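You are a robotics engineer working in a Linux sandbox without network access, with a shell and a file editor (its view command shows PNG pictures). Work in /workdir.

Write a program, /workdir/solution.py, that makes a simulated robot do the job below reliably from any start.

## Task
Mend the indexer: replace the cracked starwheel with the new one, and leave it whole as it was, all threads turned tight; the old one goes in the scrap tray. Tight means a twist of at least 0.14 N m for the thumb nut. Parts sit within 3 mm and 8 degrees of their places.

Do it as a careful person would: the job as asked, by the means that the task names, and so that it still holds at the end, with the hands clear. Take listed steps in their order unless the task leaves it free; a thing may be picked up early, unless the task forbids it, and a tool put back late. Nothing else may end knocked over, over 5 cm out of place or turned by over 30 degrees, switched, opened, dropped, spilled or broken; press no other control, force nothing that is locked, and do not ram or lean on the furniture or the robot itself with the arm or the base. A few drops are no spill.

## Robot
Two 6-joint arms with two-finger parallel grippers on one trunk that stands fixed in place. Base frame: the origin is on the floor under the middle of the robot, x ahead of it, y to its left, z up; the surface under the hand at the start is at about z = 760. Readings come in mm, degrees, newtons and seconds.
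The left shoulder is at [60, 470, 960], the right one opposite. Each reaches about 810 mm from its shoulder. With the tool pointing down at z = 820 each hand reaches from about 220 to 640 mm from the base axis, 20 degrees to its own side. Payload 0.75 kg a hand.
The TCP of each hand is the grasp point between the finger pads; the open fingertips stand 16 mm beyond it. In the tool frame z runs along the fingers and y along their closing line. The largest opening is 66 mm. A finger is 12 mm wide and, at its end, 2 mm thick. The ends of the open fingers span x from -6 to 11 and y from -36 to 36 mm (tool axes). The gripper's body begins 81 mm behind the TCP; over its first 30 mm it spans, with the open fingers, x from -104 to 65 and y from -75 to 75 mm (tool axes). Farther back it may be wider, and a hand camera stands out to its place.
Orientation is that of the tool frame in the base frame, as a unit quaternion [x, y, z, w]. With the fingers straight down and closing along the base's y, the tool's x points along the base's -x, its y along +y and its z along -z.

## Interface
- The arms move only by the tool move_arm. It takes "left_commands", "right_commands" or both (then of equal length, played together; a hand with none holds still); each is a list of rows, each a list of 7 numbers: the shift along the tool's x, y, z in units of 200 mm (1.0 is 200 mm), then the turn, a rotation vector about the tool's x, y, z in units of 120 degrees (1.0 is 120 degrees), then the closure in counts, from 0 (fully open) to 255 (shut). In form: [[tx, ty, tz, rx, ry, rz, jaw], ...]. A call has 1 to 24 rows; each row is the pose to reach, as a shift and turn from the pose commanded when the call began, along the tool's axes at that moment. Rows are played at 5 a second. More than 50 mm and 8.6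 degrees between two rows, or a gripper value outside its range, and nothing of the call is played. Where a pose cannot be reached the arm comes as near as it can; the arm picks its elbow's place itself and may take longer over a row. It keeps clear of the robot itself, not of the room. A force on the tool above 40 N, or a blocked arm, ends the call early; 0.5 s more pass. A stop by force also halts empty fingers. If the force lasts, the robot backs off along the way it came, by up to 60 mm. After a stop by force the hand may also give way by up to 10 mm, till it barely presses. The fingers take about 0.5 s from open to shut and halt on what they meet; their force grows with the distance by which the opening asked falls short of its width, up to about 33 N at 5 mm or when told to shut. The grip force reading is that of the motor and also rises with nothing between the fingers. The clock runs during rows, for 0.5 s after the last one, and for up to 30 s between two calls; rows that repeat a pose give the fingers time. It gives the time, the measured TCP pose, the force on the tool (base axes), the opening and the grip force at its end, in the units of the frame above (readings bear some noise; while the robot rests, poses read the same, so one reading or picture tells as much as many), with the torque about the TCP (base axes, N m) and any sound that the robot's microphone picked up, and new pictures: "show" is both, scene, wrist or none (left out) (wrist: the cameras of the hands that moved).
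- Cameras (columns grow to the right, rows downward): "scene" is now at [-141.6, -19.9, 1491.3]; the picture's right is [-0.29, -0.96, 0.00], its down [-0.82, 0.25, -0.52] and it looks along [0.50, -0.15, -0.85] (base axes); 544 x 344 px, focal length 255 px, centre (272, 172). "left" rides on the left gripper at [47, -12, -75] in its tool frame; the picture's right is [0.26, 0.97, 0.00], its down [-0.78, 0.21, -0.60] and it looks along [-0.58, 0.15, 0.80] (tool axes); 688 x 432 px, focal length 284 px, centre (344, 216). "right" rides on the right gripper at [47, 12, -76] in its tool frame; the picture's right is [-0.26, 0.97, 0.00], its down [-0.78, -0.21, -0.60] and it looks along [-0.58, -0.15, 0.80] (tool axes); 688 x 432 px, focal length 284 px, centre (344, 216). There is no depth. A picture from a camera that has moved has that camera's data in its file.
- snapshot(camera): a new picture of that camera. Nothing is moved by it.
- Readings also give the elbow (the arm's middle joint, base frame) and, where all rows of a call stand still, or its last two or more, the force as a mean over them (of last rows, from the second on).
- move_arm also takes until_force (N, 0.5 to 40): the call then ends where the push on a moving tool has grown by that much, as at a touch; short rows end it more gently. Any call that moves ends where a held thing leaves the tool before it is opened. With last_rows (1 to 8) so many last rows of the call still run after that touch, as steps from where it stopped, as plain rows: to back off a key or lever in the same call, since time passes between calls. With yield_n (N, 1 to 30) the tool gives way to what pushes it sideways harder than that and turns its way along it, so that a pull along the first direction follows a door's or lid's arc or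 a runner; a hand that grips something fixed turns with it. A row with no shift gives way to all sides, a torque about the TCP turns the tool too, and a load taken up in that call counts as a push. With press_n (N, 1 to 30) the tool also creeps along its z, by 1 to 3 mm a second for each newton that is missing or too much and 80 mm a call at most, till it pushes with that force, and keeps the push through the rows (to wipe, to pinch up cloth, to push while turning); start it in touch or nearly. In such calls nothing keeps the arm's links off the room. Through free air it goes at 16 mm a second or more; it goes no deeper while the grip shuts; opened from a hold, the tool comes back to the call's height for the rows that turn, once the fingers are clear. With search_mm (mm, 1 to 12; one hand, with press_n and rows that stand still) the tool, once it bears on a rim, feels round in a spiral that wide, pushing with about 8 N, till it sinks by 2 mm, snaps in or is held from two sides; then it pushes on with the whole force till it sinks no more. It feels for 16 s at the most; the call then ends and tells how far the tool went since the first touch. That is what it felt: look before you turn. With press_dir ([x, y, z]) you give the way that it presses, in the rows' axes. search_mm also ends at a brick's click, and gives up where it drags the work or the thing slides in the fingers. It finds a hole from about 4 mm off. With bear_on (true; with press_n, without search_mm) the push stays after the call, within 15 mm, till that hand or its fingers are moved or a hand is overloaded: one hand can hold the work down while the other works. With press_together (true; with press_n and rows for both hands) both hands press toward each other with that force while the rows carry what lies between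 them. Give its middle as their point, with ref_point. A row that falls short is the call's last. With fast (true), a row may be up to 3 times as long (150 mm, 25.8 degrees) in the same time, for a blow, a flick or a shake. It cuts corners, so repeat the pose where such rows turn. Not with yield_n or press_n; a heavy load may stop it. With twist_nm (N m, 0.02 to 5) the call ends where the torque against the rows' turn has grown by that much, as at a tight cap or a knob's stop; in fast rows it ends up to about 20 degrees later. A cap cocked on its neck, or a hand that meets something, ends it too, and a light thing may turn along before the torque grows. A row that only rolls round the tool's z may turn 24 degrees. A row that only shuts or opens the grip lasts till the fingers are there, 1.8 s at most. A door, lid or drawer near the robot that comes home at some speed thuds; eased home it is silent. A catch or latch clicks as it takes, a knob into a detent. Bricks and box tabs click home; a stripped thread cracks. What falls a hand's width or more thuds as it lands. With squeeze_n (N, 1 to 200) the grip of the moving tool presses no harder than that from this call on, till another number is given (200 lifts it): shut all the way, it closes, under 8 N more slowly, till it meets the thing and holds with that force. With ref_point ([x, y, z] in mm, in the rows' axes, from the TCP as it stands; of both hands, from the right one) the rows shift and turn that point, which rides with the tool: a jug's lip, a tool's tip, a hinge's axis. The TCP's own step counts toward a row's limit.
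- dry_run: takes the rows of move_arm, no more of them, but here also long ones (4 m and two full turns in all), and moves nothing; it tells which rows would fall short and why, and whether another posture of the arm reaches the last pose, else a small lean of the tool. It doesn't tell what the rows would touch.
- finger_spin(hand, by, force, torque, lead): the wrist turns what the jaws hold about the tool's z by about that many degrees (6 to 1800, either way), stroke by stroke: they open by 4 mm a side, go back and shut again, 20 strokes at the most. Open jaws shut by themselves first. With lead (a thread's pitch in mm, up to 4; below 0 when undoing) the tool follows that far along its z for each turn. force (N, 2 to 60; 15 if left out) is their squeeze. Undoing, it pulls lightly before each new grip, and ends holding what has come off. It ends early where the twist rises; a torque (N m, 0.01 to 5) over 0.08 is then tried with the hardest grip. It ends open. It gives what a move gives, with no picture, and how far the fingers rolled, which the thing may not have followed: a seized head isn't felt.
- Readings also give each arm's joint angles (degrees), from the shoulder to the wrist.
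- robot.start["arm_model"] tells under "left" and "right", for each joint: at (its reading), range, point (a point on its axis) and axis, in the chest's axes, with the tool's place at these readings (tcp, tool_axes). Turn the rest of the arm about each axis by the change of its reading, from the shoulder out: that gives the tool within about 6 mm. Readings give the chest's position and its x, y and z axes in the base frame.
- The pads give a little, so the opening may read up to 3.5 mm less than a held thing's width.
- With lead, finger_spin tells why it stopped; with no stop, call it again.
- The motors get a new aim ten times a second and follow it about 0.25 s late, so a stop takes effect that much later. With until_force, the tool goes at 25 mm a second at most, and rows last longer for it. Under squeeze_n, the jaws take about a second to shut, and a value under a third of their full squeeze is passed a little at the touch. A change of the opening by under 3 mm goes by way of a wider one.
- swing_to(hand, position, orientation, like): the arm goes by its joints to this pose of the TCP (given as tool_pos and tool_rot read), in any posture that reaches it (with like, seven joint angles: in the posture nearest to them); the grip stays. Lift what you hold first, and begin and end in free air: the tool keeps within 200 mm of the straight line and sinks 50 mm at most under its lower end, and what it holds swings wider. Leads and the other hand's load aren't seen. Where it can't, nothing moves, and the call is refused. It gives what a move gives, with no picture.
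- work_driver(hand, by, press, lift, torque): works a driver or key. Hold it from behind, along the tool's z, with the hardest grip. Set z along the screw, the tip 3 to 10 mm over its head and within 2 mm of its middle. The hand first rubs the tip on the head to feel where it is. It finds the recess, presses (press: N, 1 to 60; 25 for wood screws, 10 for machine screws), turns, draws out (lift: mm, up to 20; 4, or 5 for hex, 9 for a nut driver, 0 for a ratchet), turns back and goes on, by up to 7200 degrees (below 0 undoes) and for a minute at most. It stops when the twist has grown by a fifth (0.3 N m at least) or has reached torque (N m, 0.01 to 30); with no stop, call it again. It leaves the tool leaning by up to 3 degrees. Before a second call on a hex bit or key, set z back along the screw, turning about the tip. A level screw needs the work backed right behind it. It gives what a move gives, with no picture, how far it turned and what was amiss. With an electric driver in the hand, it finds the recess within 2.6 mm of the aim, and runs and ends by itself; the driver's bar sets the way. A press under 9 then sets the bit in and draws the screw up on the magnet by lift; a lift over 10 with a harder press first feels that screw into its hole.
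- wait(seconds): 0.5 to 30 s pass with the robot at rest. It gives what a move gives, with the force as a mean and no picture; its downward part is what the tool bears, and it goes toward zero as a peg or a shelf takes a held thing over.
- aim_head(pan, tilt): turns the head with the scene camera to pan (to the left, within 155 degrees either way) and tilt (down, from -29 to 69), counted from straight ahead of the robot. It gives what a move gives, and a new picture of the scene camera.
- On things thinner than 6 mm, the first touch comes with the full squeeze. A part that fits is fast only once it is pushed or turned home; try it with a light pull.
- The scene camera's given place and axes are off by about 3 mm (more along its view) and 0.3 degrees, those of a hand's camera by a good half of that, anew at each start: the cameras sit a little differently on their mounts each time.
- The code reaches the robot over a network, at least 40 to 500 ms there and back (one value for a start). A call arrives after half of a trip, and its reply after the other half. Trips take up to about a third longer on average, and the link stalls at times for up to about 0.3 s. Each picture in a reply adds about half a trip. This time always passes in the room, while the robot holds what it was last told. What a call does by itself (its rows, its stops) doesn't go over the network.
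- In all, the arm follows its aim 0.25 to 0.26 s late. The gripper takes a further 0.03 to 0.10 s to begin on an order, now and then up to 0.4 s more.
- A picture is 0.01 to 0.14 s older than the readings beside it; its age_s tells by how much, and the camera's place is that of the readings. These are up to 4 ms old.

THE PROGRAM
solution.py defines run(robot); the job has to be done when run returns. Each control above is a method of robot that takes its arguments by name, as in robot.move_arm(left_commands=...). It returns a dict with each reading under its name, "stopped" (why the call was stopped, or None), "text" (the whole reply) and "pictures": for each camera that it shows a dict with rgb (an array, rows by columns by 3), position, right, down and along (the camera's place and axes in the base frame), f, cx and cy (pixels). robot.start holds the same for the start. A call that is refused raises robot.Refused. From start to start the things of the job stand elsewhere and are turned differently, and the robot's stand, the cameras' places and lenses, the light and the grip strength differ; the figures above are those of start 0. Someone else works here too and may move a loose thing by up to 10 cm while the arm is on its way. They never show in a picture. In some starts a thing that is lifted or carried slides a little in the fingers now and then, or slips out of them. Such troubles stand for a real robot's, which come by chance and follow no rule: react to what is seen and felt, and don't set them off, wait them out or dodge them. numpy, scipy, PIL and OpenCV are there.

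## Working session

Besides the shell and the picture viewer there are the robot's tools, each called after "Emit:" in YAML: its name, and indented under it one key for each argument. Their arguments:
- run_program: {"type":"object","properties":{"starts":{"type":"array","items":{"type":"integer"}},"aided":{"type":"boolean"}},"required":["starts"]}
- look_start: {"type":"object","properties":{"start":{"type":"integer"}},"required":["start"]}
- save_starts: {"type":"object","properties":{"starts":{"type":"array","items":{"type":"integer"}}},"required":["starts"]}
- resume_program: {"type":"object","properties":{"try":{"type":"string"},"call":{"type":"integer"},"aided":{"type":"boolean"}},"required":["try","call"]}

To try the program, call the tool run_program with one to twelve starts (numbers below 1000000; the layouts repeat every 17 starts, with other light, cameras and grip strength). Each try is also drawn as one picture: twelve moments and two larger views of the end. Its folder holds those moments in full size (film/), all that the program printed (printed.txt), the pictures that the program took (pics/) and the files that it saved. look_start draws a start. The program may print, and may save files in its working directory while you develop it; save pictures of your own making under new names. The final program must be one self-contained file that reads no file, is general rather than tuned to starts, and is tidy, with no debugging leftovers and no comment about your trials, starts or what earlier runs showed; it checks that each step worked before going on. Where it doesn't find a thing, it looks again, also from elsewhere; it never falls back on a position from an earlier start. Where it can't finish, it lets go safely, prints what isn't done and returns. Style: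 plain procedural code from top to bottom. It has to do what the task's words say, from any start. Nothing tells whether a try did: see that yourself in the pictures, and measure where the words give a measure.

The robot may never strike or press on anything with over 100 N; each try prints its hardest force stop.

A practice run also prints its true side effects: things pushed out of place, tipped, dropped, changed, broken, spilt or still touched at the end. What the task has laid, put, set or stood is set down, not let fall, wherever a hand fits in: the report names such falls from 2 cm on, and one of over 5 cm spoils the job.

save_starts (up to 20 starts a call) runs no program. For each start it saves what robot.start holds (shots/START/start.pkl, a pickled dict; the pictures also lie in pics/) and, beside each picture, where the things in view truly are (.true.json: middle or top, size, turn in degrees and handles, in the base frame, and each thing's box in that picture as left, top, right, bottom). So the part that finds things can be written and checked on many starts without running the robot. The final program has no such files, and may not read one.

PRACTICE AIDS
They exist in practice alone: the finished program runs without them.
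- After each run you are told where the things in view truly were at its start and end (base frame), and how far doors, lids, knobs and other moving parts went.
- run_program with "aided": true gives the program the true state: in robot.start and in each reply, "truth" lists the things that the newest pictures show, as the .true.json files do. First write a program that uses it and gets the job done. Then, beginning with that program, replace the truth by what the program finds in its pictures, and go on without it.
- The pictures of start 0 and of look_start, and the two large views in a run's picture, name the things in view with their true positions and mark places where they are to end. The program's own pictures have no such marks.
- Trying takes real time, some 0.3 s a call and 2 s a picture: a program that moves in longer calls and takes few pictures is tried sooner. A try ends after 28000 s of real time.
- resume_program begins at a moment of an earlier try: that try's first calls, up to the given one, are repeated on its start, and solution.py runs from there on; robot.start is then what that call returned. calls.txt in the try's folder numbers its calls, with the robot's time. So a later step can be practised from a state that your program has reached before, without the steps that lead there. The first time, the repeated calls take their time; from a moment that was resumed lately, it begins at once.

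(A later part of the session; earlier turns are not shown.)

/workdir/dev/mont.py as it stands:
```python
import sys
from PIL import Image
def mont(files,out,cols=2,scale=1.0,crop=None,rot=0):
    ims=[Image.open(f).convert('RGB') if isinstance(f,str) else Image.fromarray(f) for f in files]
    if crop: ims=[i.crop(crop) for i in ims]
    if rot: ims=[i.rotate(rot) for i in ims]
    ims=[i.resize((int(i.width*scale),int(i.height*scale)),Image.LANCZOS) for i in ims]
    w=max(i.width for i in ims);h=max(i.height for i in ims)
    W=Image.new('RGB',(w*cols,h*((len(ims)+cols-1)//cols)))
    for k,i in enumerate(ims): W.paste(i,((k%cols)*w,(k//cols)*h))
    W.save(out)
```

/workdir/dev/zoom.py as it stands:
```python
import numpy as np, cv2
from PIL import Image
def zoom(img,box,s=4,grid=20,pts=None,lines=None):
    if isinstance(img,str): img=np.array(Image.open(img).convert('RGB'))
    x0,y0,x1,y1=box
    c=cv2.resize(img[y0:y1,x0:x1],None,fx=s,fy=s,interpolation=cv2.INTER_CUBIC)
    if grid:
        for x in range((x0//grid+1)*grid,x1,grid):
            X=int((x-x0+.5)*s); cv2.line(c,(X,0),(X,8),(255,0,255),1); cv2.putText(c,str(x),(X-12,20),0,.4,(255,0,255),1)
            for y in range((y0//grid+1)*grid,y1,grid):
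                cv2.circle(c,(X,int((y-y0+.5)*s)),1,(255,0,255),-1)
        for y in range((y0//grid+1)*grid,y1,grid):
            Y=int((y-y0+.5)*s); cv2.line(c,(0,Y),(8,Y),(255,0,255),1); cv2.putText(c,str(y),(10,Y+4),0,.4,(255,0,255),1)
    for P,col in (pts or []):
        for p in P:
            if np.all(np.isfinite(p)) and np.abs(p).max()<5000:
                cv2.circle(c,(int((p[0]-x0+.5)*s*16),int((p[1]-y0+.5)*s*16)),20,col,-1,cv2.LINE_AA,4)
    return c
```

```bash
cd /workdir; cat runs/003_start0/printed.txt | sed 's/None//; s/  */ /g' | cut -c1-150
```

```text
 right [ 300. -300. 1000.] err [-0.7 2.9 -0.6] [ 0.2 0.5 -0.1] [3.2, 3.8, 2.2] [35.5, -10.5, 0.0, 113.4, 0.5, 77.5, 35.5] 66.0
 left [330. 60. 960.] err [-0.8 3.2 1.1] [ 0. -0.1 -0.2] [-5.9, 7.0, -1.7] [56.5, 27.3, 0.0, 70.1, 0.0, 82.6, 56.3] 66.0
 left [380. 12. 920.] err [-2.5 -0.6 0.2] [ 0. -0.1 0. ] [-6.9, 10.9, -2.0] [55.3, 46.2, 0.0, 44.6, 0.0, 89.2, 55.3] 66.0
 left [405. 12. 875.] err [-1.6 0.2 0.8] [0.2 0. 0.1] [-8.8, 9.7, 0.2] [53.1, 52.2, 0.0, 41.9, -0.1, 86.1, 53.2] 66.0
s left [406.5 12. 875. ] err [-2.3 -1. 1.3] [ 0. -0.1 0. ] [-8.2, 10.7, -1.3] [53.1, 52.5, 0.0, 41.2, -0.1, 86.3, 53.1] 66.0
s left [408. 12. 875.] err [-1.7 -1. 1. ] [ 0. -0.1 0. ] [-8.1, 10.9, -1.6] [53.0, 53.0, 0.0, 40.4, 0.0, 86.6, 53.0] 66.0
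s left [409.5 12. 875. ] err [-1.4 -1.4 1.1] [ 0. -0.1 0. ] [-8.8, 11.3, -1.8] [52.9, 53.5, 0.0, 39.3, 0.0, 87.2, 52.9] 66.0
s left [411. 12. 875.] err [-1.9 -1.3 0.5] [ 0.1 -0.1 0. ] [-8.8, 11.0, -1.0] [52.8, 53.8, 0.0, 38.8, 0.0, 87.4, 52.8] 66.0
s left [409.5 12. 875. ] err [-0.1 -2.2 0.5] [-0.2 -0.2 0. ] [2.2, -3.0, 0.9] [52.8, 53.8, 0.0, 38.8, 0.0, 87.1, 52.8] 66.0
s left [408. 12. 875.] err [ 1.3 -1.5 -1.4] [-0.1 -0.2 0. ] [4.8, -6.7, 0.9] [52.8, 53.8, 0.0, 39.2, 0.0, 86.9, 52.8] 66.0
s left [406.5 12. 875. ] err [ 2.2 -0.7 -4.2] [0.2 0. 0. ] [6.7, -8.4, 0.9] [52.8, 53.8, 0.0, 39.8, 0.0, 86.6, 52.8] 66.0
s left [405. 12. 875.] err [ 2.1 1.5 -9.7] [0.6 0.3 0. ] [10.0, -11.1, -0.6] [52.8, 53.7, 0.0, 41.0, 0.0, 86.0, 52.8] 66.0
s left [403.5 12. 875. ] err [ 2.8 1.9 -11. ] [0.7 0.5 0. ] [9.6, -13.0, -0.8] [52.8, 53.6, 0.0, 41.5, 0.0, 85.8, 52.8] 66.0
s left [402. 12. 875.] err [ 2.6 1.5 -11. ] [ 0.7 0.5 -0.1] [9.8, -12.4, 0.5] [53.0, 53.4, 0.0, 41.8, 0.0, 85.6, 52.8] 66.0
s left [400.5 12. 875. ] err [ 2.9 1.9 -10.3] [ 0.6 0.3 -0.1] [9.5, -12.4, -1.4] [53.0, 52.7, 0.0, 42.9, 0.0, 85.1, 52.9] 66.0
s left [399. 12. 875.] err [ 2.9 1.3 -10.2] [ 0.6 0.3 -0.2] [8.9, -11.4, 0.0] [53.2, 52.7, 0.0, 43.0, 0.0, 85.1, 53.0] 66.0
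s left [400.5 12. 875. ] err [ 1.4 1.1 -10.1] [ 0.6 0.3 -0.2] [6.7, -9.2, 0.7] [53.2, 52.7, 0.0, 43.1, 0.0, 85.0, 53.0] 66.0
s left [402. 12. 875.] err [-0.6 1.7 -9.4] [ 0.8 0.5 -0.2] [-2.6, 4.6, -2.8] [53.2, 52.7, 0.0, 42.9, 0.0, 85.4, 53.0] 66.0
s left [403.5 12. 875. ] err [-1.2 0.4 -4.8] [ 0.5 0.3 -0.2] [-6.1, 7.1, -2.5] [53.2, 52.7, 0.0, 42.0, 0.0, 85.9, 53.0] 66.0
s left [405. 12. 875.] err [-1.4 -1.1 -1.3] [ 0.2 0.1 -0.2] [-3.7, 3.7, -0.3] [53.2, 52.7, 0.0, 41.3, 0.0, 86.2, 53.0] 66.0
s left [405. 13.5 875. ] err [-0.5 -2.6 -1.4] [ 0. -0.1 -0.1] [2.4, -4.3, -0.4] [53.1, 52.7, 0.0, 41.4, 0.0, 86.0, 53.0] 66.0
s left [405. 15. 875.] err [-0.5 -2.6 -4.4] [0.2 0.1 0. ] [5.8, -9.2, 0.8] [53.0, 52.6, 0.0, 42.0, 0.0, 85.6, 53.0] 66.0
s left [405. 16.5 875. ] err [-1. -1.8 -9.2] [0.5 0.3 0. ] [8.7, -12.1, -0.2] [52.9, 52.6, 0.0, 43.0, 0.0, 85.0, 52.9] 66.0
s left [405. 18. 875.] err [ -1.1 -1.6 -11.1] [0.6 0.3 0. ] [8.9, -12.1, -0.7] [52.8, 52.3, 0.0, 43.9, 0.0, 84.6, 52.8] 66.0
s left [405. 16.5 875. ] err [ -1.1 0.1 -10.9] [0.7 0.5 0. ] [3.6, -4.9, -1.9] [52.8, 52.3, 0.0, 43.8, 0.0, 84.6, 52.8] 66.0
s left [405. 15. 875.] err [-0.5 1. -7.1] [0.6 0.3 0. ] [-4.7, 6.0, -2.8] [52.8, 52.4, 0.0, 43.1, 0.0, 85.3, 52.8] 66.0
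s left [405. 13.5 875. ] err [ 0.3 1.1 -1.8] [0.3 0.2 0. ] [-6.6, 10.1, -1.5] [52.8, 52.4, 0.0, 42.0, 0.0, 86.1, 52.8] 66.0
s left [405. 12. 875.] err [1.6 1. 1.4] [0.2 0.1 0. ] [-5.1, 8.5, 0.1] [52.8, 52.7, 0.0, 40.8, 0.0, 86.7, 52.8] 66.0
s left [405. 10.5 875. ] err [2.4 1.2 0.8] [0.2 0.1 0. ] [-8.5, 11.8, -0.9] [52.8, 53.4, 0.0, 39.5, 0.0, 87.3, 52.8] 66.0
s left [405. 9. 875.] err [2.5 1.6 0.7] [0.2 0.1 0. ] [-7.6, 11.7, -1.4] [52.9, 53.8, 0.0, 38.8, 0.0, 87.7, 52.9] 66.0
s left [405. 7.5 875. ] err [ 1.9 1.7 -0.3] [0.2 0.1 0. ] [-8.1, 10.0, -1.6] [53.0, 54.2, 0.0, 38.3, 0.0, 87.9, 53.0] 66.0
s left [405. 6. 875.] err [1.9 1.3 0.7] [0.2 0.1 0. ] [-7.9, 11.7, -1.5] [53.1, 54.7, 0.0, 37.0, 0.0, 88.5, 53.1] 66.0
s left [405. 7.5 875. ] err [ 2.5 -1. 0.8] [ 0. -0.1 0. ] [4.3, -6.1, 2.1] [53.2, 54.7, 0.0, 37.1, 0.0, 88.2, 53.1] 66.0
s left [405. 9. 875.] err [ 1.3 -1.1 -3.8] [0.3 0.2 0. ] [6.1, -8.1, 0.6] [53.2, 54.7, 0.0, 38.0, 0.0, 87.7, 53.1] 66.0
s left [405. 10.5 875. ] err [ 0.3 -1.2 -8.6] [0.7 0.3 0. ] [4.9, -7.3, -1.1] [53.2, 54.6, 0.0, 39.0, 0.0, 87.2, 53.1] 66.0
s left [405. 12. 875.] err [ -0.8 -1.1 -10.8] [0.9 0.6 0. ] [9.3, -12.1, -0.2] [53.2, 54.3, 0.0, 40.1, 0.0, 86.7, 53.1] 66.0
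s left [405. 12. 876.5] err [ -1.1 -0.3 -12.3] [1. 0.7 0. ] [5.9, -7.1, -0.9] [53.2, 54.3, 0.0, 40.1, 0.0, 86.9, 53.1] 66.0
s left [405. 12. 878.] err [ -1.4 -0.2 -13.1] [1.1 0.7 0. ] [4.8, -7.4, -1.9] [53.1, 54.2, 0.0, 40.1, 0.0, 87.0, 53.1] 66.0
s left [405. 12. 879.5] err [ -1.5 0.3 -12.9] [1.1 0.8 0. ] [5.5, -6.6, -1.3] [53.1, 54.1, 0.0, 40.1, 0.0, 87.2, 53.1] 66.0
s left [405. 12. 881.] err [ -2.5 1.2 -14.4] [1.4 1. 0. ] [-0.5, 0.4, -1.8] [53.1, 54.1, 0.0, 40.0, 0.0, 87.7, 53.1] 66.0
s left [405. 12. 879.5] err [ -2. 0.7 -12.5] [1.1 0.9 0. ] [2.8, -4.1, -1.2] [53.1, 54.0, 0.0, 40.0, 0.0, 87.5, 53.1] 66.0
s left [405. 12. 878.] err [ -1.4 0. -10.6] [1. 0.7 0. ] [5.0, -6.1, 0.0] [53.1, 54.0, 0.0, 40.0, 0.0, 87.2, 53.1] 66.0
s left [405. 12. 876.5] err [-1.3 -0.1 -8.9] [1. 0.6 0. ] [3.5, -3.4, -2.0] [53.1, 54.0, 0.0, 40.0, 0.0, 87.2, 53.1] 66.0
s left [405. 12. 875.] err [-0.4 -1. -8.2] [0.7 0.3 0. ] [6.0, -10.0, -0.1] [53.1, 53.9, 0.0, 40.2, 0.0, 86.7, 53.1] 66.0
s left [405. 12. 873.5] err [-0.3 -1.4 -7.6] [0.6 0.3 0. ] [7.3, -9.1, 0.1] [53.1, 53.9, 0.0, 40.4, 0.0, 86.4, 53.1] 66.0
s left [405. 12. 872.] err [-0.3 -1.3 -6.1] [0.6 0.3 0. ] [4.0, -5.3, 0.1] [53.1, 53.9, 0.0, 40.4, 0.0, 86.4, 53.1] 66.0
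s left [405. 12. 870.5] err [ 0.1 -1.9 -4.7] [0.5 0.2 0. ] [5.5, -8.4, 0.3] [53.1, 53.9, 0.0, 40.5, 0.0, 86.1, 53.1] 66.0
s left [405. 12. 869.] err [-0.3 -1. -5.8] [0.5 0.3 0. ] [4.4, -6.1, 1.2] [53.1, 53.9, 0.0, 41.0, 0.0, 85.7, 53.1] 66.0
s left [405. 12. 870.5] err [-0.3 -0.9 -7.2] [0.6 0.2 0. ] [2.1, -3.7, 0.5] [53.1, 53.9, 0.0, 41.0, 0.0, 85.8, 53.1] 66.0
s left [405. 12. 872.] err [-0.9 -0.2 -8.5] [0.8 0.5 0. ] [0.6, -1.2, -1.5] [53.1, 53.9, 0.0, 41.0, 0.0, 86.1, 53.1] 66.0
s left [405. 12. 873.5] err [-1.1 0.1 -9.8] [0.9 0.6 0. ] [0.9, -2.3, -1.2] [53.1, 53.8, 0.0, 41.0, 0.0, 86.2, 53.1] 66.0
s left [405. 12. 875.] err [ -1.9 1.2 -10.8] [1.1 0.8 0. ] [-2.5, 2.7, -2.9] [53.1, 53.8, 0.0, 41.0, 0.0, 86.6, 53.1] 66.0
yaw left [405. 12. 875.] err [-1.4 0.6 -8.8] [ 1. 0.7 -0.5] [-3.9, 5.9, -2.3] [53.1, 53.8, 0.0, 40.6, 0.0, 86.8, 82.6] 66.0
yaw left [405. 12. 875.] err [ -0.7 -0.3 -10.4] [ 0.7 0.4 -0.5] [4.5, -8.0, -1.4] [53.1, 53.8, 0.0, 41.0, 0.0, 86.0, 112.5] 66.0
yaw left [405. 12. 875.] err [-0.5 -0.4 -5.7] [0.6 0.4 0.3] [-3.3, 4.0, -1.9] [53.1, 53.6, 0.0, 40.4, 0.0, 86.8, 23.4] 66.0
yaw left [405. 12. 875.] err [-1.1 0.5 -5.9] [0.9 0.6 0.4] [-4.0, 5.6, -1.5] [53.1, 53.6, 0.0, 40.4, 0.0, 87.0, -6.6] 66.0
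yaw left [405. 12. 875.] err [-0.5 -0.2 -6.5] [ 0.7 0.3 -0.5] [3.4, -4.8, -0.3] [53.1, 53.6, 0.0, 40.6, 0.0, 86.6, 52.6] 66.0
 left [350. 12. 860.] err [ 0.6 -0.3 -8. ] [ 1. 0.5 -0.3] [3.9, -9.1, -0.6] [64.1, 39.1, 0.0, 73.4, -20.5, 61.1, 72.5] 66.0
 left [380. 50. 880.] err [-0.1 -1.6 -7.3] [0.5 0.5 0. ] [5.2, -6.7, -2.2] [47.9, 31.1, 0.0, 83.5, 16.8, 52.2, 39.0] 66.0
 left [320. 170. 900.] err [ 1.5 -0.7 -2.7] [0.1 0.2 0.1] [4.6, -4.9, -1.3] [49.0, 14.6, 0.0, 102.8, 0.1, 62.8, 49.0] 66.0
 left [300. 170. 830.] err [ 3. -3.3 5.8] [-0.7 -0.6 0.1] [1.4, -1.5, 2.1] [51.3, 18.7, 0.0, 110.5, 0.0, 49.9, 51.3] 66.0
 left [300. 170. 900.] err [-2. 3.2 -6. ] [0.8 0.6 0.1] [-0.7, 0.8, -3.8] [51.3, 12.3, 0.0, 106.9, 0.0, 61.8, 51.4] 66.0
 left [300. 300. 950.] err [-0.2 -1.9 -0.5] [-0.3 -0.2 0.2] [4.0, -3.7, 0.1] [35.5, -8.0, 0.0, 120.7, 0.2, 66.9, 35.5] 66.0
 right [ 300. -260. 850.] err [3. 1.9 3.8] [ 0.7 -0.5 -0.2] [1.4, 0.2, 2.8] [40.9, 6.7, 0.0, 124.5, 0.4, 48.1, 40.8] 66.0
 right [ 300. -260. 850.] err [2.6 1.6 2.6] [ 0.8 -0.5 -0.3] [1.2, 0.5, 2.3] [41.0, 6.7, 0.0, 124.8, 0.3, 47.6, 41.2] 48.9
 right [ 300. -260. 850.] err [1.5 2.1 2.5] [ 0.8 -0.3 -0.1] [0.7, 0.6, 0.0] [41.0, 6.7, 0.0, 124.8, 0.6, 47.8, 40.7] 33.0
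 right [ 300. -260. 850.] err [1.4 1.8 2.3] [ 0.8 -0.3 -0.1] [1.0, 1.9, 1.7] [41.0, 6.7, 0.0, 124.8, 0.5, 47.7, 40.7] 22.9
 right [ 300. -260. 850.] err [1.5 1.6 2.2] [ 0.7 -0.3 -0.2] [0.5, -1.1, 1.2] [41.0, 6.7, 0.0, 124.9, 0.4, 47.7, 40.8] 14.0
 right [ 300. -260. 850.] err [1.6 1.3 2. ] [ 0.6 -0.5 -0.2] [0.1, -0.5, 2.1] [41.0, 6.7, 0.0, 124.9, 0.3, 47.7, 41.0] 0.0
 right [ 300. -260. 850.] err [0.6 1.3 1.8] [ 0.6 -0.1 -0.2] [-1.6, -0.9, 1.0] [41.0, 6.8, 0.0, 124.9, 0.6, 47.9, 40.8] 66.0
 right [ 362. -214. 850.] err [-2.8 1.1 2. ] [0.3 0.3 0.2] [-4.8, -4.0, 0.1] [40.5, 18.3, 0.0, 107.3, 0.6, 54.5, 39.9] 66.0
 right [ 362. -214. 830.] err [1.3 4.8 4.8] [ 0.9 -0.3 -0.3] [-0.6, 1.5, 2.6] [40.4, 20.6, 0.0, 107.6, 0.7, 51.1, 10.3] 66.0
 right [ 330. -214. 820.] err [ 1.9 0.6 -1.6] [-0.1 0. -0.1] [3.7, 3.5, -3.1] [53.8, 14.5, 0.0, 127.3, -42.8, 30.1, 89.9] 66.0
 right [ 330. -214. 900.] err [-4.6 -1.3 -6.2] [-0.6 0.6 0.1] [-0.2, -0.3, -2.8] [43.9, 10.2, 0.0, 110.1, -0.1, 60.6, 43.7] 66.0
 right [400. -30. 900.] err [ 2.2 -2. 1. ] [ 0.1 0.1 -0.5] [-7.2, -8.2, -2.0] [52.0, 46.1, 0.0, 48.6, 0.1, 85.5, 7.4] 66.0
 right [390. 0. 880.] err [ 2.6 -2. 1.6] [-0.2 0. -0.5] [-8.0, -10.9, -0.2] [54.6, 52.8, 0.0, 39.6, -0.1, 87.7, -34.9] 66.0
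```

```bash
cd /workdir/dev; cat > kin.py <<'EOF'
import numpy as np
from scipy.spatial.transform import Rotation as Rot
J=[0,1,3,4,5,6]
def pose(p,R):
    T=np.eye(4);T[:3,:3]=R;T[:3,3]=p;return T
def reading(r,h): return pose(r[h+'_tool_pos'],Rot.from_quat(r[h+'_tool_rot']).as_matrix())
def fk(start,h,q):
    m=start['arm_model'][h]
    T=pose(start['chest position'],np.array(start['chest axes']).T); cols=[]
    for k,j in enumerate(J):
        a=np.array(m['axis'][j]);a=a/np.linalg.norm(a);p=np.array(m['point'][j])
        cols.append((T[:3,:3]@a,T[:3,:3]@p+T[:3,3]))
        R=Rot.from_rotvec(a*(q[k]-m['at'][j]),degrees=True).as_matrix()
        T=T@pose(p-R@p,R)
    T=T@pose(m['tcp'],Rot.from_matrix(np.array(m['tool_axes']).T).as_matrix())
    Jac=np.array([[*np.cross(a,T[:3,3]-p)*np.pi/180,*a] for a,p in cols]).T
    return T,Jac
def err(A,B): return np.r_[B[:3,3]-A[:3,3],Rot.from_matrix(B[:3,:3]@A[:3,:3].T).as_rotvec(degrees=True)]
def ik(start,h,T,q):
    q=np.array(q,float)
    for _ in range(30):
        A,Jac=fk(start,h,q); d=np.linalg.solve(Jac,err(A,T)); q+=d/max(1,np.abs(d).max()/10)
    return q
EOF
cat > an1.py <<'EOF'
import pickle,numpy as np,sys
from kin import *
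np.set_printoptions(precision=2,suppress=True,linewidth=200,floatmode='fixed',sign=' ')
st=pickle.load(open('/workdir/shots/0/start.pkl','rb'))
L=pickle.load(open('/workdir/runs/003_start0/log.pkl','rb'))
prev={}
for r in L:
    h,p,R=r['cmd']; q=np.array(r[h+'_joint angles'])[J]
    qc=ik(st,h,pose(p,R),q); qm=ik(st,h,reading(r,h),q)
    print(h[0],'dq',qm-prev.get(h,qm),'c-q',qc-qm,'chk %.2f'%np.abs(qm-q).max()); prev[h]=qm
EOF
python3 an1.py | awk 'NR<=30 || NR>52'
```

```text
r dq [ 0.00  0.00  0.00  0.00  0.00  0.00] c-q [-0.23 -0.39  0.27 -0.46 -0.12 -0.24] chk 0.06
l dq [ 0.00  0.00  0.00  0.00  0.00  0.00] c-q [ 0.09  0.76 -1.03  0.10  0.34  0.31] chk 0.10
l dq [ -1.21  18.95 -25.44   0.00   6.49  -0.98] c-q [-0.28  0.40 -0.70  0.09  0.37 -0.28] chk 0.15
l dq [-2.16  6.10 -3.02 -0.04 -2.83 -2.04] c-q [-0.16  0.20 -0.23  0.14 -0.15 -0.29] chk 0.17
l dq [-0.01  0.20 -0.47  0.05  0.02 -0.13] c-q [-0.28  0.34 -0.41  0.09  0.13 -0.28] chk 0.06
l dq [-0.17  0.48 -0.87  0.00  0.39 -0.17] c-q [-0.23  0.20 -0.20  0.09  0.06 -0.23] chk 0.06
l dq [-0.12  0.55 -1.07  0.00  0.52 -0.12] c-q [-0.23  0.01  0.19  0.09 -0.13 -0.23] chk 0.06
l dq [-0.06  0.35 -0.56 -0.07  0.30 -0.06] c-q [-0.28  0.03  0.04  0.16 -0.09 -0.29] chk 0.13
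l dq [-0.01 -0.12  0.23  0.12 -0.45 -0.02] c-q [-0.16 -0.22  0.51  0.04  0.03 -0.16] chk 0.19
l dq [-0.01 -0.08  0.52 -0.07 -0.35 -0.01] c-q [-0.03 -0.49  0.68  0.11  0.04 -0.03] chk 0.31
l dq [ 0.01  0.24  0.08 -0.03  0.10  0.01] c-q [ 0.08 -1.07  1.26  0.14 -0.37  0.08] chk 0.21
l dq [-0.03 -0.25  1.53  0.07 -0.80 -0.03] c-q [ 0.23 -1.17  0.38  0.07  0.12  0.23] chk 0.12
l dq [ 0.03 -0.05  0.34  0.02 -0.14  0.03] c-q [ 0.32 -1.45  0.67  0.05 -0.04  0.32] chk 0.03
l dq [ 0.16 -0.26  0.50  0.00 -0.24  0.04] c-q [ 0.28 -1.51  0.79  0.05 -0.10  0.39] chk 0.17
l dq [ 0.08 -0.60  1.02 -0.02 -0.58  0.08] c-q [ 0.32 -1.23  0.37  0.07  0.19  0.43] chk 0.11
l dq [ 0.16 -0.15  0.27  0.00 -0.12  0.04] c-q [ 0.29 -1.39  0.70  0.07  0.03  0.51] chk 0.26
l dq [ 0.01  0.05 -0.12  0.00  0.07  0.01] c-q [ 0.15 -1.13  0.22  0.07  0.24  0.38] chk 0.09
l dq [ 0.02  0.01 -0.15 -0.05  0.39  0.02] c-q [ 0.01 -0.82 -0.23  0.12  0.14  0.23] chk 0.09
l dq [-0.03 -0.01 -0.86  0.11  0.53 -0.04] c-q [-0.07 -0.49  0.01  0.00 -0.10  0.16] chk 0.13
l dq [ 0.00  0.22 -1.10 -0.05  0.55  0.00] c-q [-0.19 -0.38  0.47  0.05 -0.35  0.03] chk 0.27
l dq [-0.06 -0.21  0.43 -0.05 -0.54  0.06] c-q [-0.23 -0.60  0.88  0.09 -0.21 -0.12] chk 0.12
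l dq [-0.11  0.05  0.47  0.05 -0.20  0.01] c-q [-0.21 -1.08  1.23  0.05 -0.40 -0.22] chk 0.07
l dq [-0.11 -0.21  1.32  0.04 -0.79 -0.12] c-q [-0.19 -1.29  0.70  0.00  0.02 -0.19] chk 0.25
l dq [-0.07 -0.31  0.96 -0.07 -0.56 -0.06] c-q [-0.21 -1.39  0.51  0.07  0.21 -0.22] chk 0.32
l dq [-0.02  0.13 -0.29  0.02  0.32 -0.02] c-q [-0.10 -1.11  0.02  0.05  0.26 -0.10] chk 0.13
l dq [-0.00 -0.04 -0.66 -0.02  0.54 -0.00] c-q [-0.00 -0.65 -0.11  0.07  0.10 -0.01] chk 0.17
l dq [ 0.00  0.09 -1.20  0.05  0.85  0.00] c-q [ 0.08 -0.32  0.27  0.03 -0.36  0.08] chk 0.08
l dq [ 0.00  0.48 -1.53 -0.02  0.89  0.00] c-q [ 0.17 -0.36  0.96  0.05 -0.85  0.17] chk 0.25
l dq [ 0.01  0.60 -1.04  0.00  0.44  0.01] c-q [ 0.25 -0.51  1.14  0.05 -0.88  0.24] chk 0.06
l dq [ 0.06  0.38 -0.71  0.00  0.33  0.06] c-q [ 0.28 -0.43  0.95  0.05 -0.78  0.28] chk 0.03
l dq [-0.02  0.01 -0.41  0.05  0.21 29.52] c-q [-0.08 -1.36  0.93  0.01 -0.80  0.38] chk 0.03
l dq [ 0.03 -0.11  0.51 -0.10 -0.87 29.98] c-q [-0.11 -1.26  0.43  0.10  0.03  0.39] chk 0.10
l dq [ -0.03  -0.13  -0.66   0.07   0.78 -89.19] c-q [-0.07 -1.12  1.06  0.00 -0.67 -0.41] chk 0.05
l dq [  0.02  -0.03   0.10  -0.08   0.22 -29.91] c-q [-0.08 -1.10  0.98  0.06 -0.90 -0.49] chk 0.14
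l dq [ 0.02  0.02  0.07 -0.04 -0.38 59.15] c-q [-0.10 -1.11  0.89  0.14 -0.53  0.35] chk 0.11
l dq [ 10.97 -14.43  32.72 -20.29 -25.47  19.88] c-q [ 0.09 -1.35  0.97 -0.26 -0.56  0.70] chk 0.10
l dq [-16.23  -7.98  10.09  37.27  -8.85 -33.41] c-q [-0.15 -1.16  0.63  0.11 -0.13 -0.28] chk 0.09
l dq [  1.09 -16.58  19.44 -16.73  10.53   9.86] c-q [ 0.15 -0.62  0.35 -0.11  0.04  0.08] chk 0.08
l dq [  2.37   4.18   7.51  -0.13 -12.83   2.42] c-q [ 0.03  0.51  0.59  0.02 -0.20 -0.10] chk 0.11
l dq [-0.01 -6.44 -3.44 -0.04 11.76  0.02] c-q [ 0.04 -0.49 -0.59  0.06  0.10 -0.11] chk 0.05
l dq [-15.76 -20.33  13.84   0.21   5.13 -15.73] c-q [-0.22  0.04 -0.14 -0.16  0.49 -0.39] chk 0.15
r dq [  5.41  17.19  11.14  -0.16 -29.37   5.41] c-q [ 0.23  0.40  0.39 -0.29  0.00  0.20] chk 0.08
r dq [-0.05  0.05  0.24  0.12 -0.36 -0.01] c-q [ 0.28  0.35  0.15 -0.41  0.36  0.21] chk 0.34
r dq [ 0.15 -0.02  0.05  0.10  0.05 -0.15] c-q [ 0.13  0.37  0.10 -0.51  0.31  0.36] chk 0.05
r dq [-0.03 -0.01  0.07  0.00 -0.06 -0.03] c-q [ 0.16  0.39  0.03 -0.51  0.37  0.39] chk 0.05
r dq [ 0.02  0.04 -0.04 -0.12  0.07  0.21] c-q [ 0.14  0.34  0.07 -0.39  0.30  0.18] chk 0.10
r dq [ 0.05  0.00  0.05 -0.22 -0.06  0.19] c-q [ 0.09  0.34  0.02 -0.18  0.36 -0.02] chk 0.09
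r dq [-0.02  0.05 -0.02  0.30  0.23 -0.23] c-q [ 0.12  0.29  0.04 -0.48  0.13  0.21] chk 0.08
r dq [ -0.63  11.51 -17.60   0.11   6.59  -1.11] c-q [-0.14  0.41 -0.20 -0.59 -0.25  0.43] chk 0.15
r dq [  0.03   2.31   0.30  -0.01  -3.50 -29.42] c-q [-0.17  0.40  0.49 -0.61 -0.03 -0.13] chk 0.08
r dq [ 13.41  -6.05  19.74 -43.57 -20.97  79.73] c-q [ 0.18 -0.52  0.41  0.04  0.02  0.01] chk 0.16
r dq [-10.04  -4.35 -17.23  42.96  30.53 -46.44] c-q [-0.36 -0.35 -0.87  0.02  0.41 -0.25] chk 0.11
r dq [  8.12  35.80 -61.31   0.15  24.76 -36.28] c-q [ 0.36  0.05  0.10 -0.16 -0.19 -0.11] chk 0.14
r dq [  2.69   6.84  -9.21  -0.28   2.45 -42.29] c-q [ 0.29 -0.10  0.50  0.09 -0.53 -0.20] chk 0.11
```

```bash
cd /workdir/dev; python3 -c "
from zoom import *
import pickle
L=pickle.load(open('/workdir/runs/003_start0/log.pkl','rb'))
ims=[]
for r in L[-12:-5]:
    p=r['pictures']['right']; print(r['right_grip_width'])
    g=(255*(p['rgb']/255.)**0.6).astype(np.uint8)
    ims.append(zoom(g,(0,0,688,432),1.2,grid=50))
from mont import *
mont([ims[0],ims[1],ims[3],ims[5]],'/workdir/pics/a.png',2)
"
```

```text
48.9
33.0
22.9
14.0
0.0
66.0
66.0
```

View /workdir/pics/a.png

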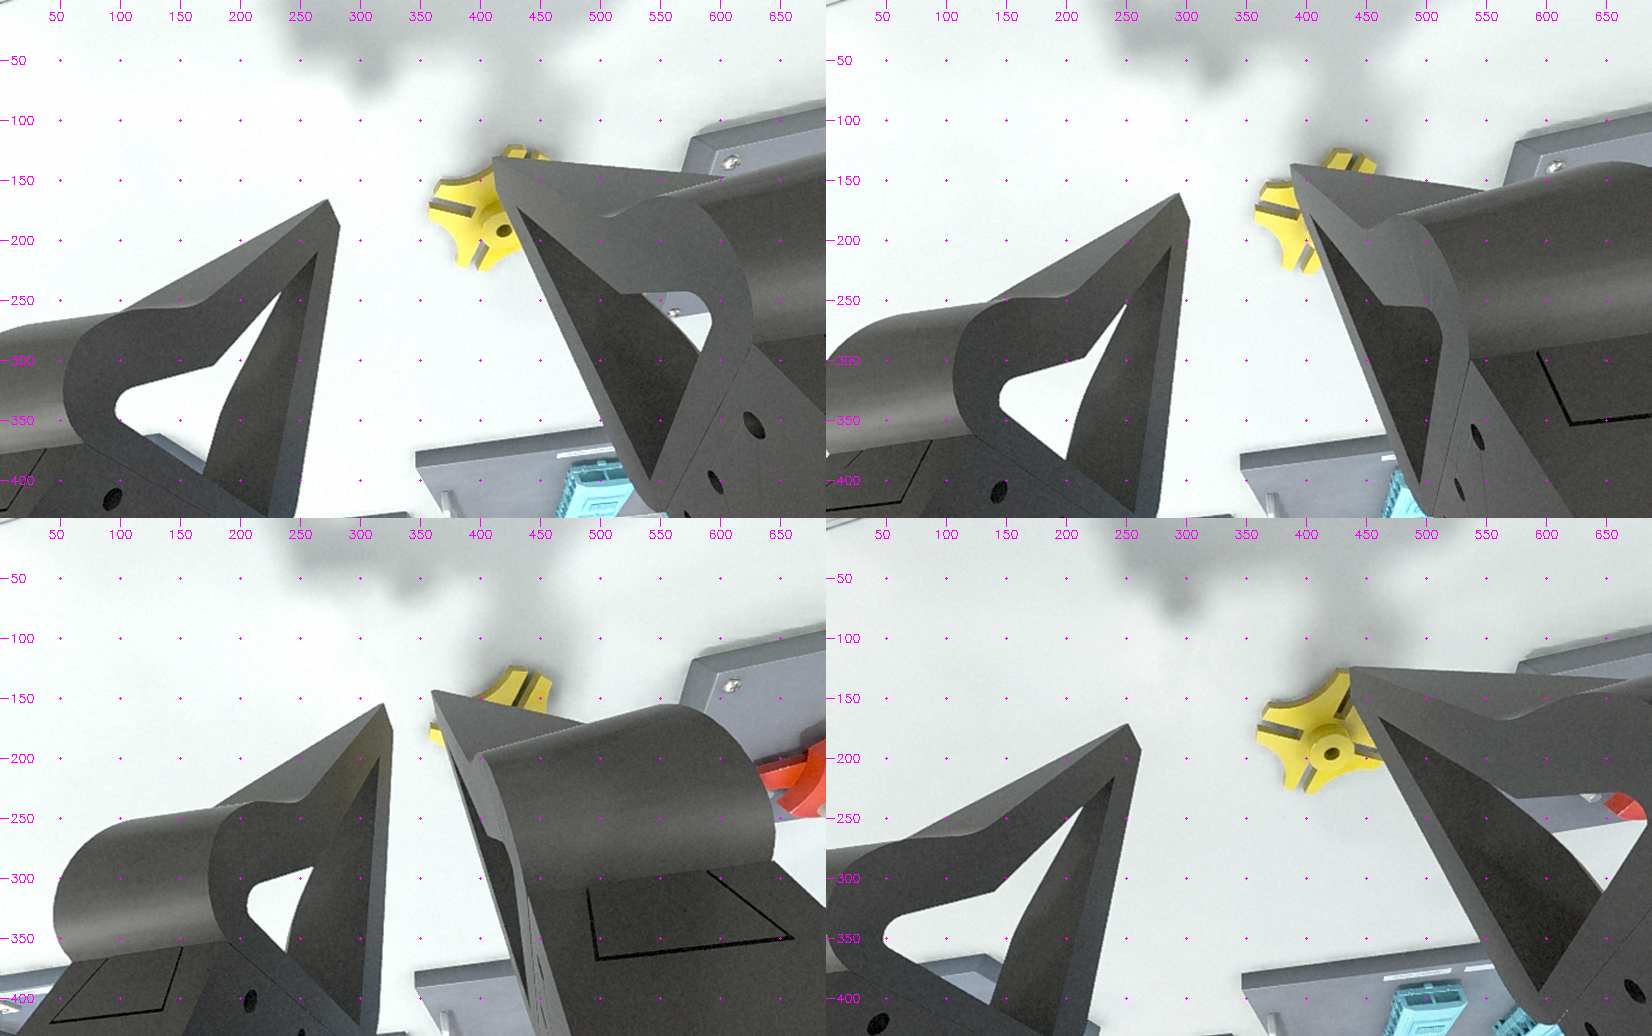

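```bash
cd /workdir/dev; cat > fing.py <<'EOF'
import pickle,numpy as np
from kin import *
from scipy.optimize import least_squares
np.set_printoptions(precision=2,suppress=True,linewidth=200)
def camT(p): return pose(p['position'],Rot.from_matrix(np.array([p['right'],p['down'],p['along']]).T).as_matrix())
for s in range(0,17,3):
    st=pickle.load(open(f'/workdir/shots/{s}/start.pkl','rb'))
    for h in('left','right'):
        M=np.linalg.inv(reading(st,h))@camT(st['pictures'][h]); print(h,M[:3,3],Rot.from_matrix(M[:3,:3]).as_rotvec(degrees=True),end='   ')
    print()
L=pickle.load(open('/workdir/runs/003_start0/log.pkl','rb'))
Ms=[np.linalg.inv(reading(r,'right'))@camT(r['pictures']['right']) for r in L[-12:-5]]
for M in Ms: print(M[:3,3],Rot.from_matrix(M[:3,:3]).as_rotvec(degrees=True))
M=Ms[0]
def px(X,Y,k): return np.array([(X-826*(k%2))/1.2,(Y-518*(k//2))/1.2])
W=[48.9,33,14,66]
feat={'tipnear':[(-1,0,328,199),(1,0,493,157),(-1,1,1179,193),(1,1,1290,164),(-1,2,383,703),(1,2,431,690),(-1,3,1128,724),(1,3,1350,666)],
'tipfar':[(-1,0,340,226),(1,0,496,183),(-1,1,1190,220),(-1,2,392,731),(-1,3,1141,749),(1,3,1352,692)],
'holetip':[(-1,0,318,252),(1,0,518,207),(-1,1,1171,246),(-1,2,379,756),(-1,3,1114,776),(1,3,1380,716)],
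'holeend':[(1,0,650,478),(1,1,1421,483),(1,3,1541,990)],
'neck':[(-1,0,196,304),(1,0,604,218),(-1,1,1065,295),(1,1,1366,229),(-1,2,298,801),(1,2,472,762),(-1,3,975,833),(1,3,1508,719)],
'knuckleA':[(-1,0,90,444),(1,0,750,348),(-1,1,975,436),(1,1,1470,358),(-1,2,232,942),(1,2,524,888)],
'knuckleB':[(-1,2,84,964),(1,2,773,861)],
}
for n,ob in feat.items():
    def res(v):
        r=[]
        for s,k,X,Y in ob:
            q=np.linalg.inv(M)@[v[0],s*(W[k]/2+v[1])+v[3],v[2],1]
            r+=list(283.6*q[:2]/q[2]+[344,216]-px(X,Y,k))
        return np.r_[r,v[3]*.3]
    o=least_squares(res,[0,0,0,0]); print(n,o.x,np.abs(o.fun).max())
EOF
python3 fing.py
python3 -c "
from zoom import *
from mont import *
ims=[]
for s in (0,3,4,6,11,14):
    for h in ('left','right'):
        ims.append(zoom('/workdir/shots/%d/pics/000_%s.png'%(s,h),(200,90,490,230),1.4,grid=20))
mont(ims,'/workdir/pics/a.png',4)
"
```

```text
left [ 46.72 -12.43 -74.79] [-31.16 -23.95  72.39]   right [ 47.15  12.48 -75.15] [-25.64 -33.22 100.85]   
left [ 47.08 -11.88 -75.  ] [-31.04 -23.96  72.34]   right [ 47.19  12.39 -75.17] [-25.6  -33.47 100.79]   
left [ 46.6  -11.85 -74.74] [-31.11 -23.92  72.46]   right [ 47.15  12.67 -75.11] [-25.62 -33.26 100.89]   
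left [ 46.83 -12.38 -75.46] [-31.1  -23.96  72.41]   right [ 46.95  12.68 -75.15] [-25.55 -33.36 100.83]   
left [ 47.6  -11.73 -75.06] [-31.16 -24.01  72.4 ]   right [ 47.26  12.23 -75.38] [-25.79 -33.33 100.8 ]   
left [ 47.23 -12.04 -75.04] [-31.2  -24.09  72.47]   right [ 46.58  12.47 -75.3 ] [-25.67 -33.32 100.92]   
[ 47.37  12.66 -75.01] [-25.68 -33.41 100.86]
[ 47.17  12.45 -75.02] [-25.62 -33.24 100.82]
[ 47.17  12.45 -75.02] [-25.6  -33.3  100.75]
[ 47.2   12.31 -74.94] [-25.67 -33.25 100.72]
[ 47.15  12.46 -75.16] [-25.62 -33.17 100.8 ]
[ 47.2   12.47 -75.47] [-25.67 -33.23 100.82]
[ 47.4   12.64 -74.94] [-25.64 -33.37 100.77]
tipnear [ 9.2   0.18 17.54  0.8 ] 0.9924013376101897
tipfar [-0.22  0.51 18.51  0.82] 4.043714931336893
holetip [ 2.68  2.15 -0.45  0.82] 0.5036160165989827
holeend [-15.86   7.86 -53.93   0.  ] 0.729723210449265
neck [ 20.21   5.78 -36.92   0.75] 2.437495399890281
knuckleA [ 19.73   7.54 -57.36   0.98] 6.121552080029915
knuckleB [ 15.94  30.4  -55.21   0.  ] 0.08480593784696566
```

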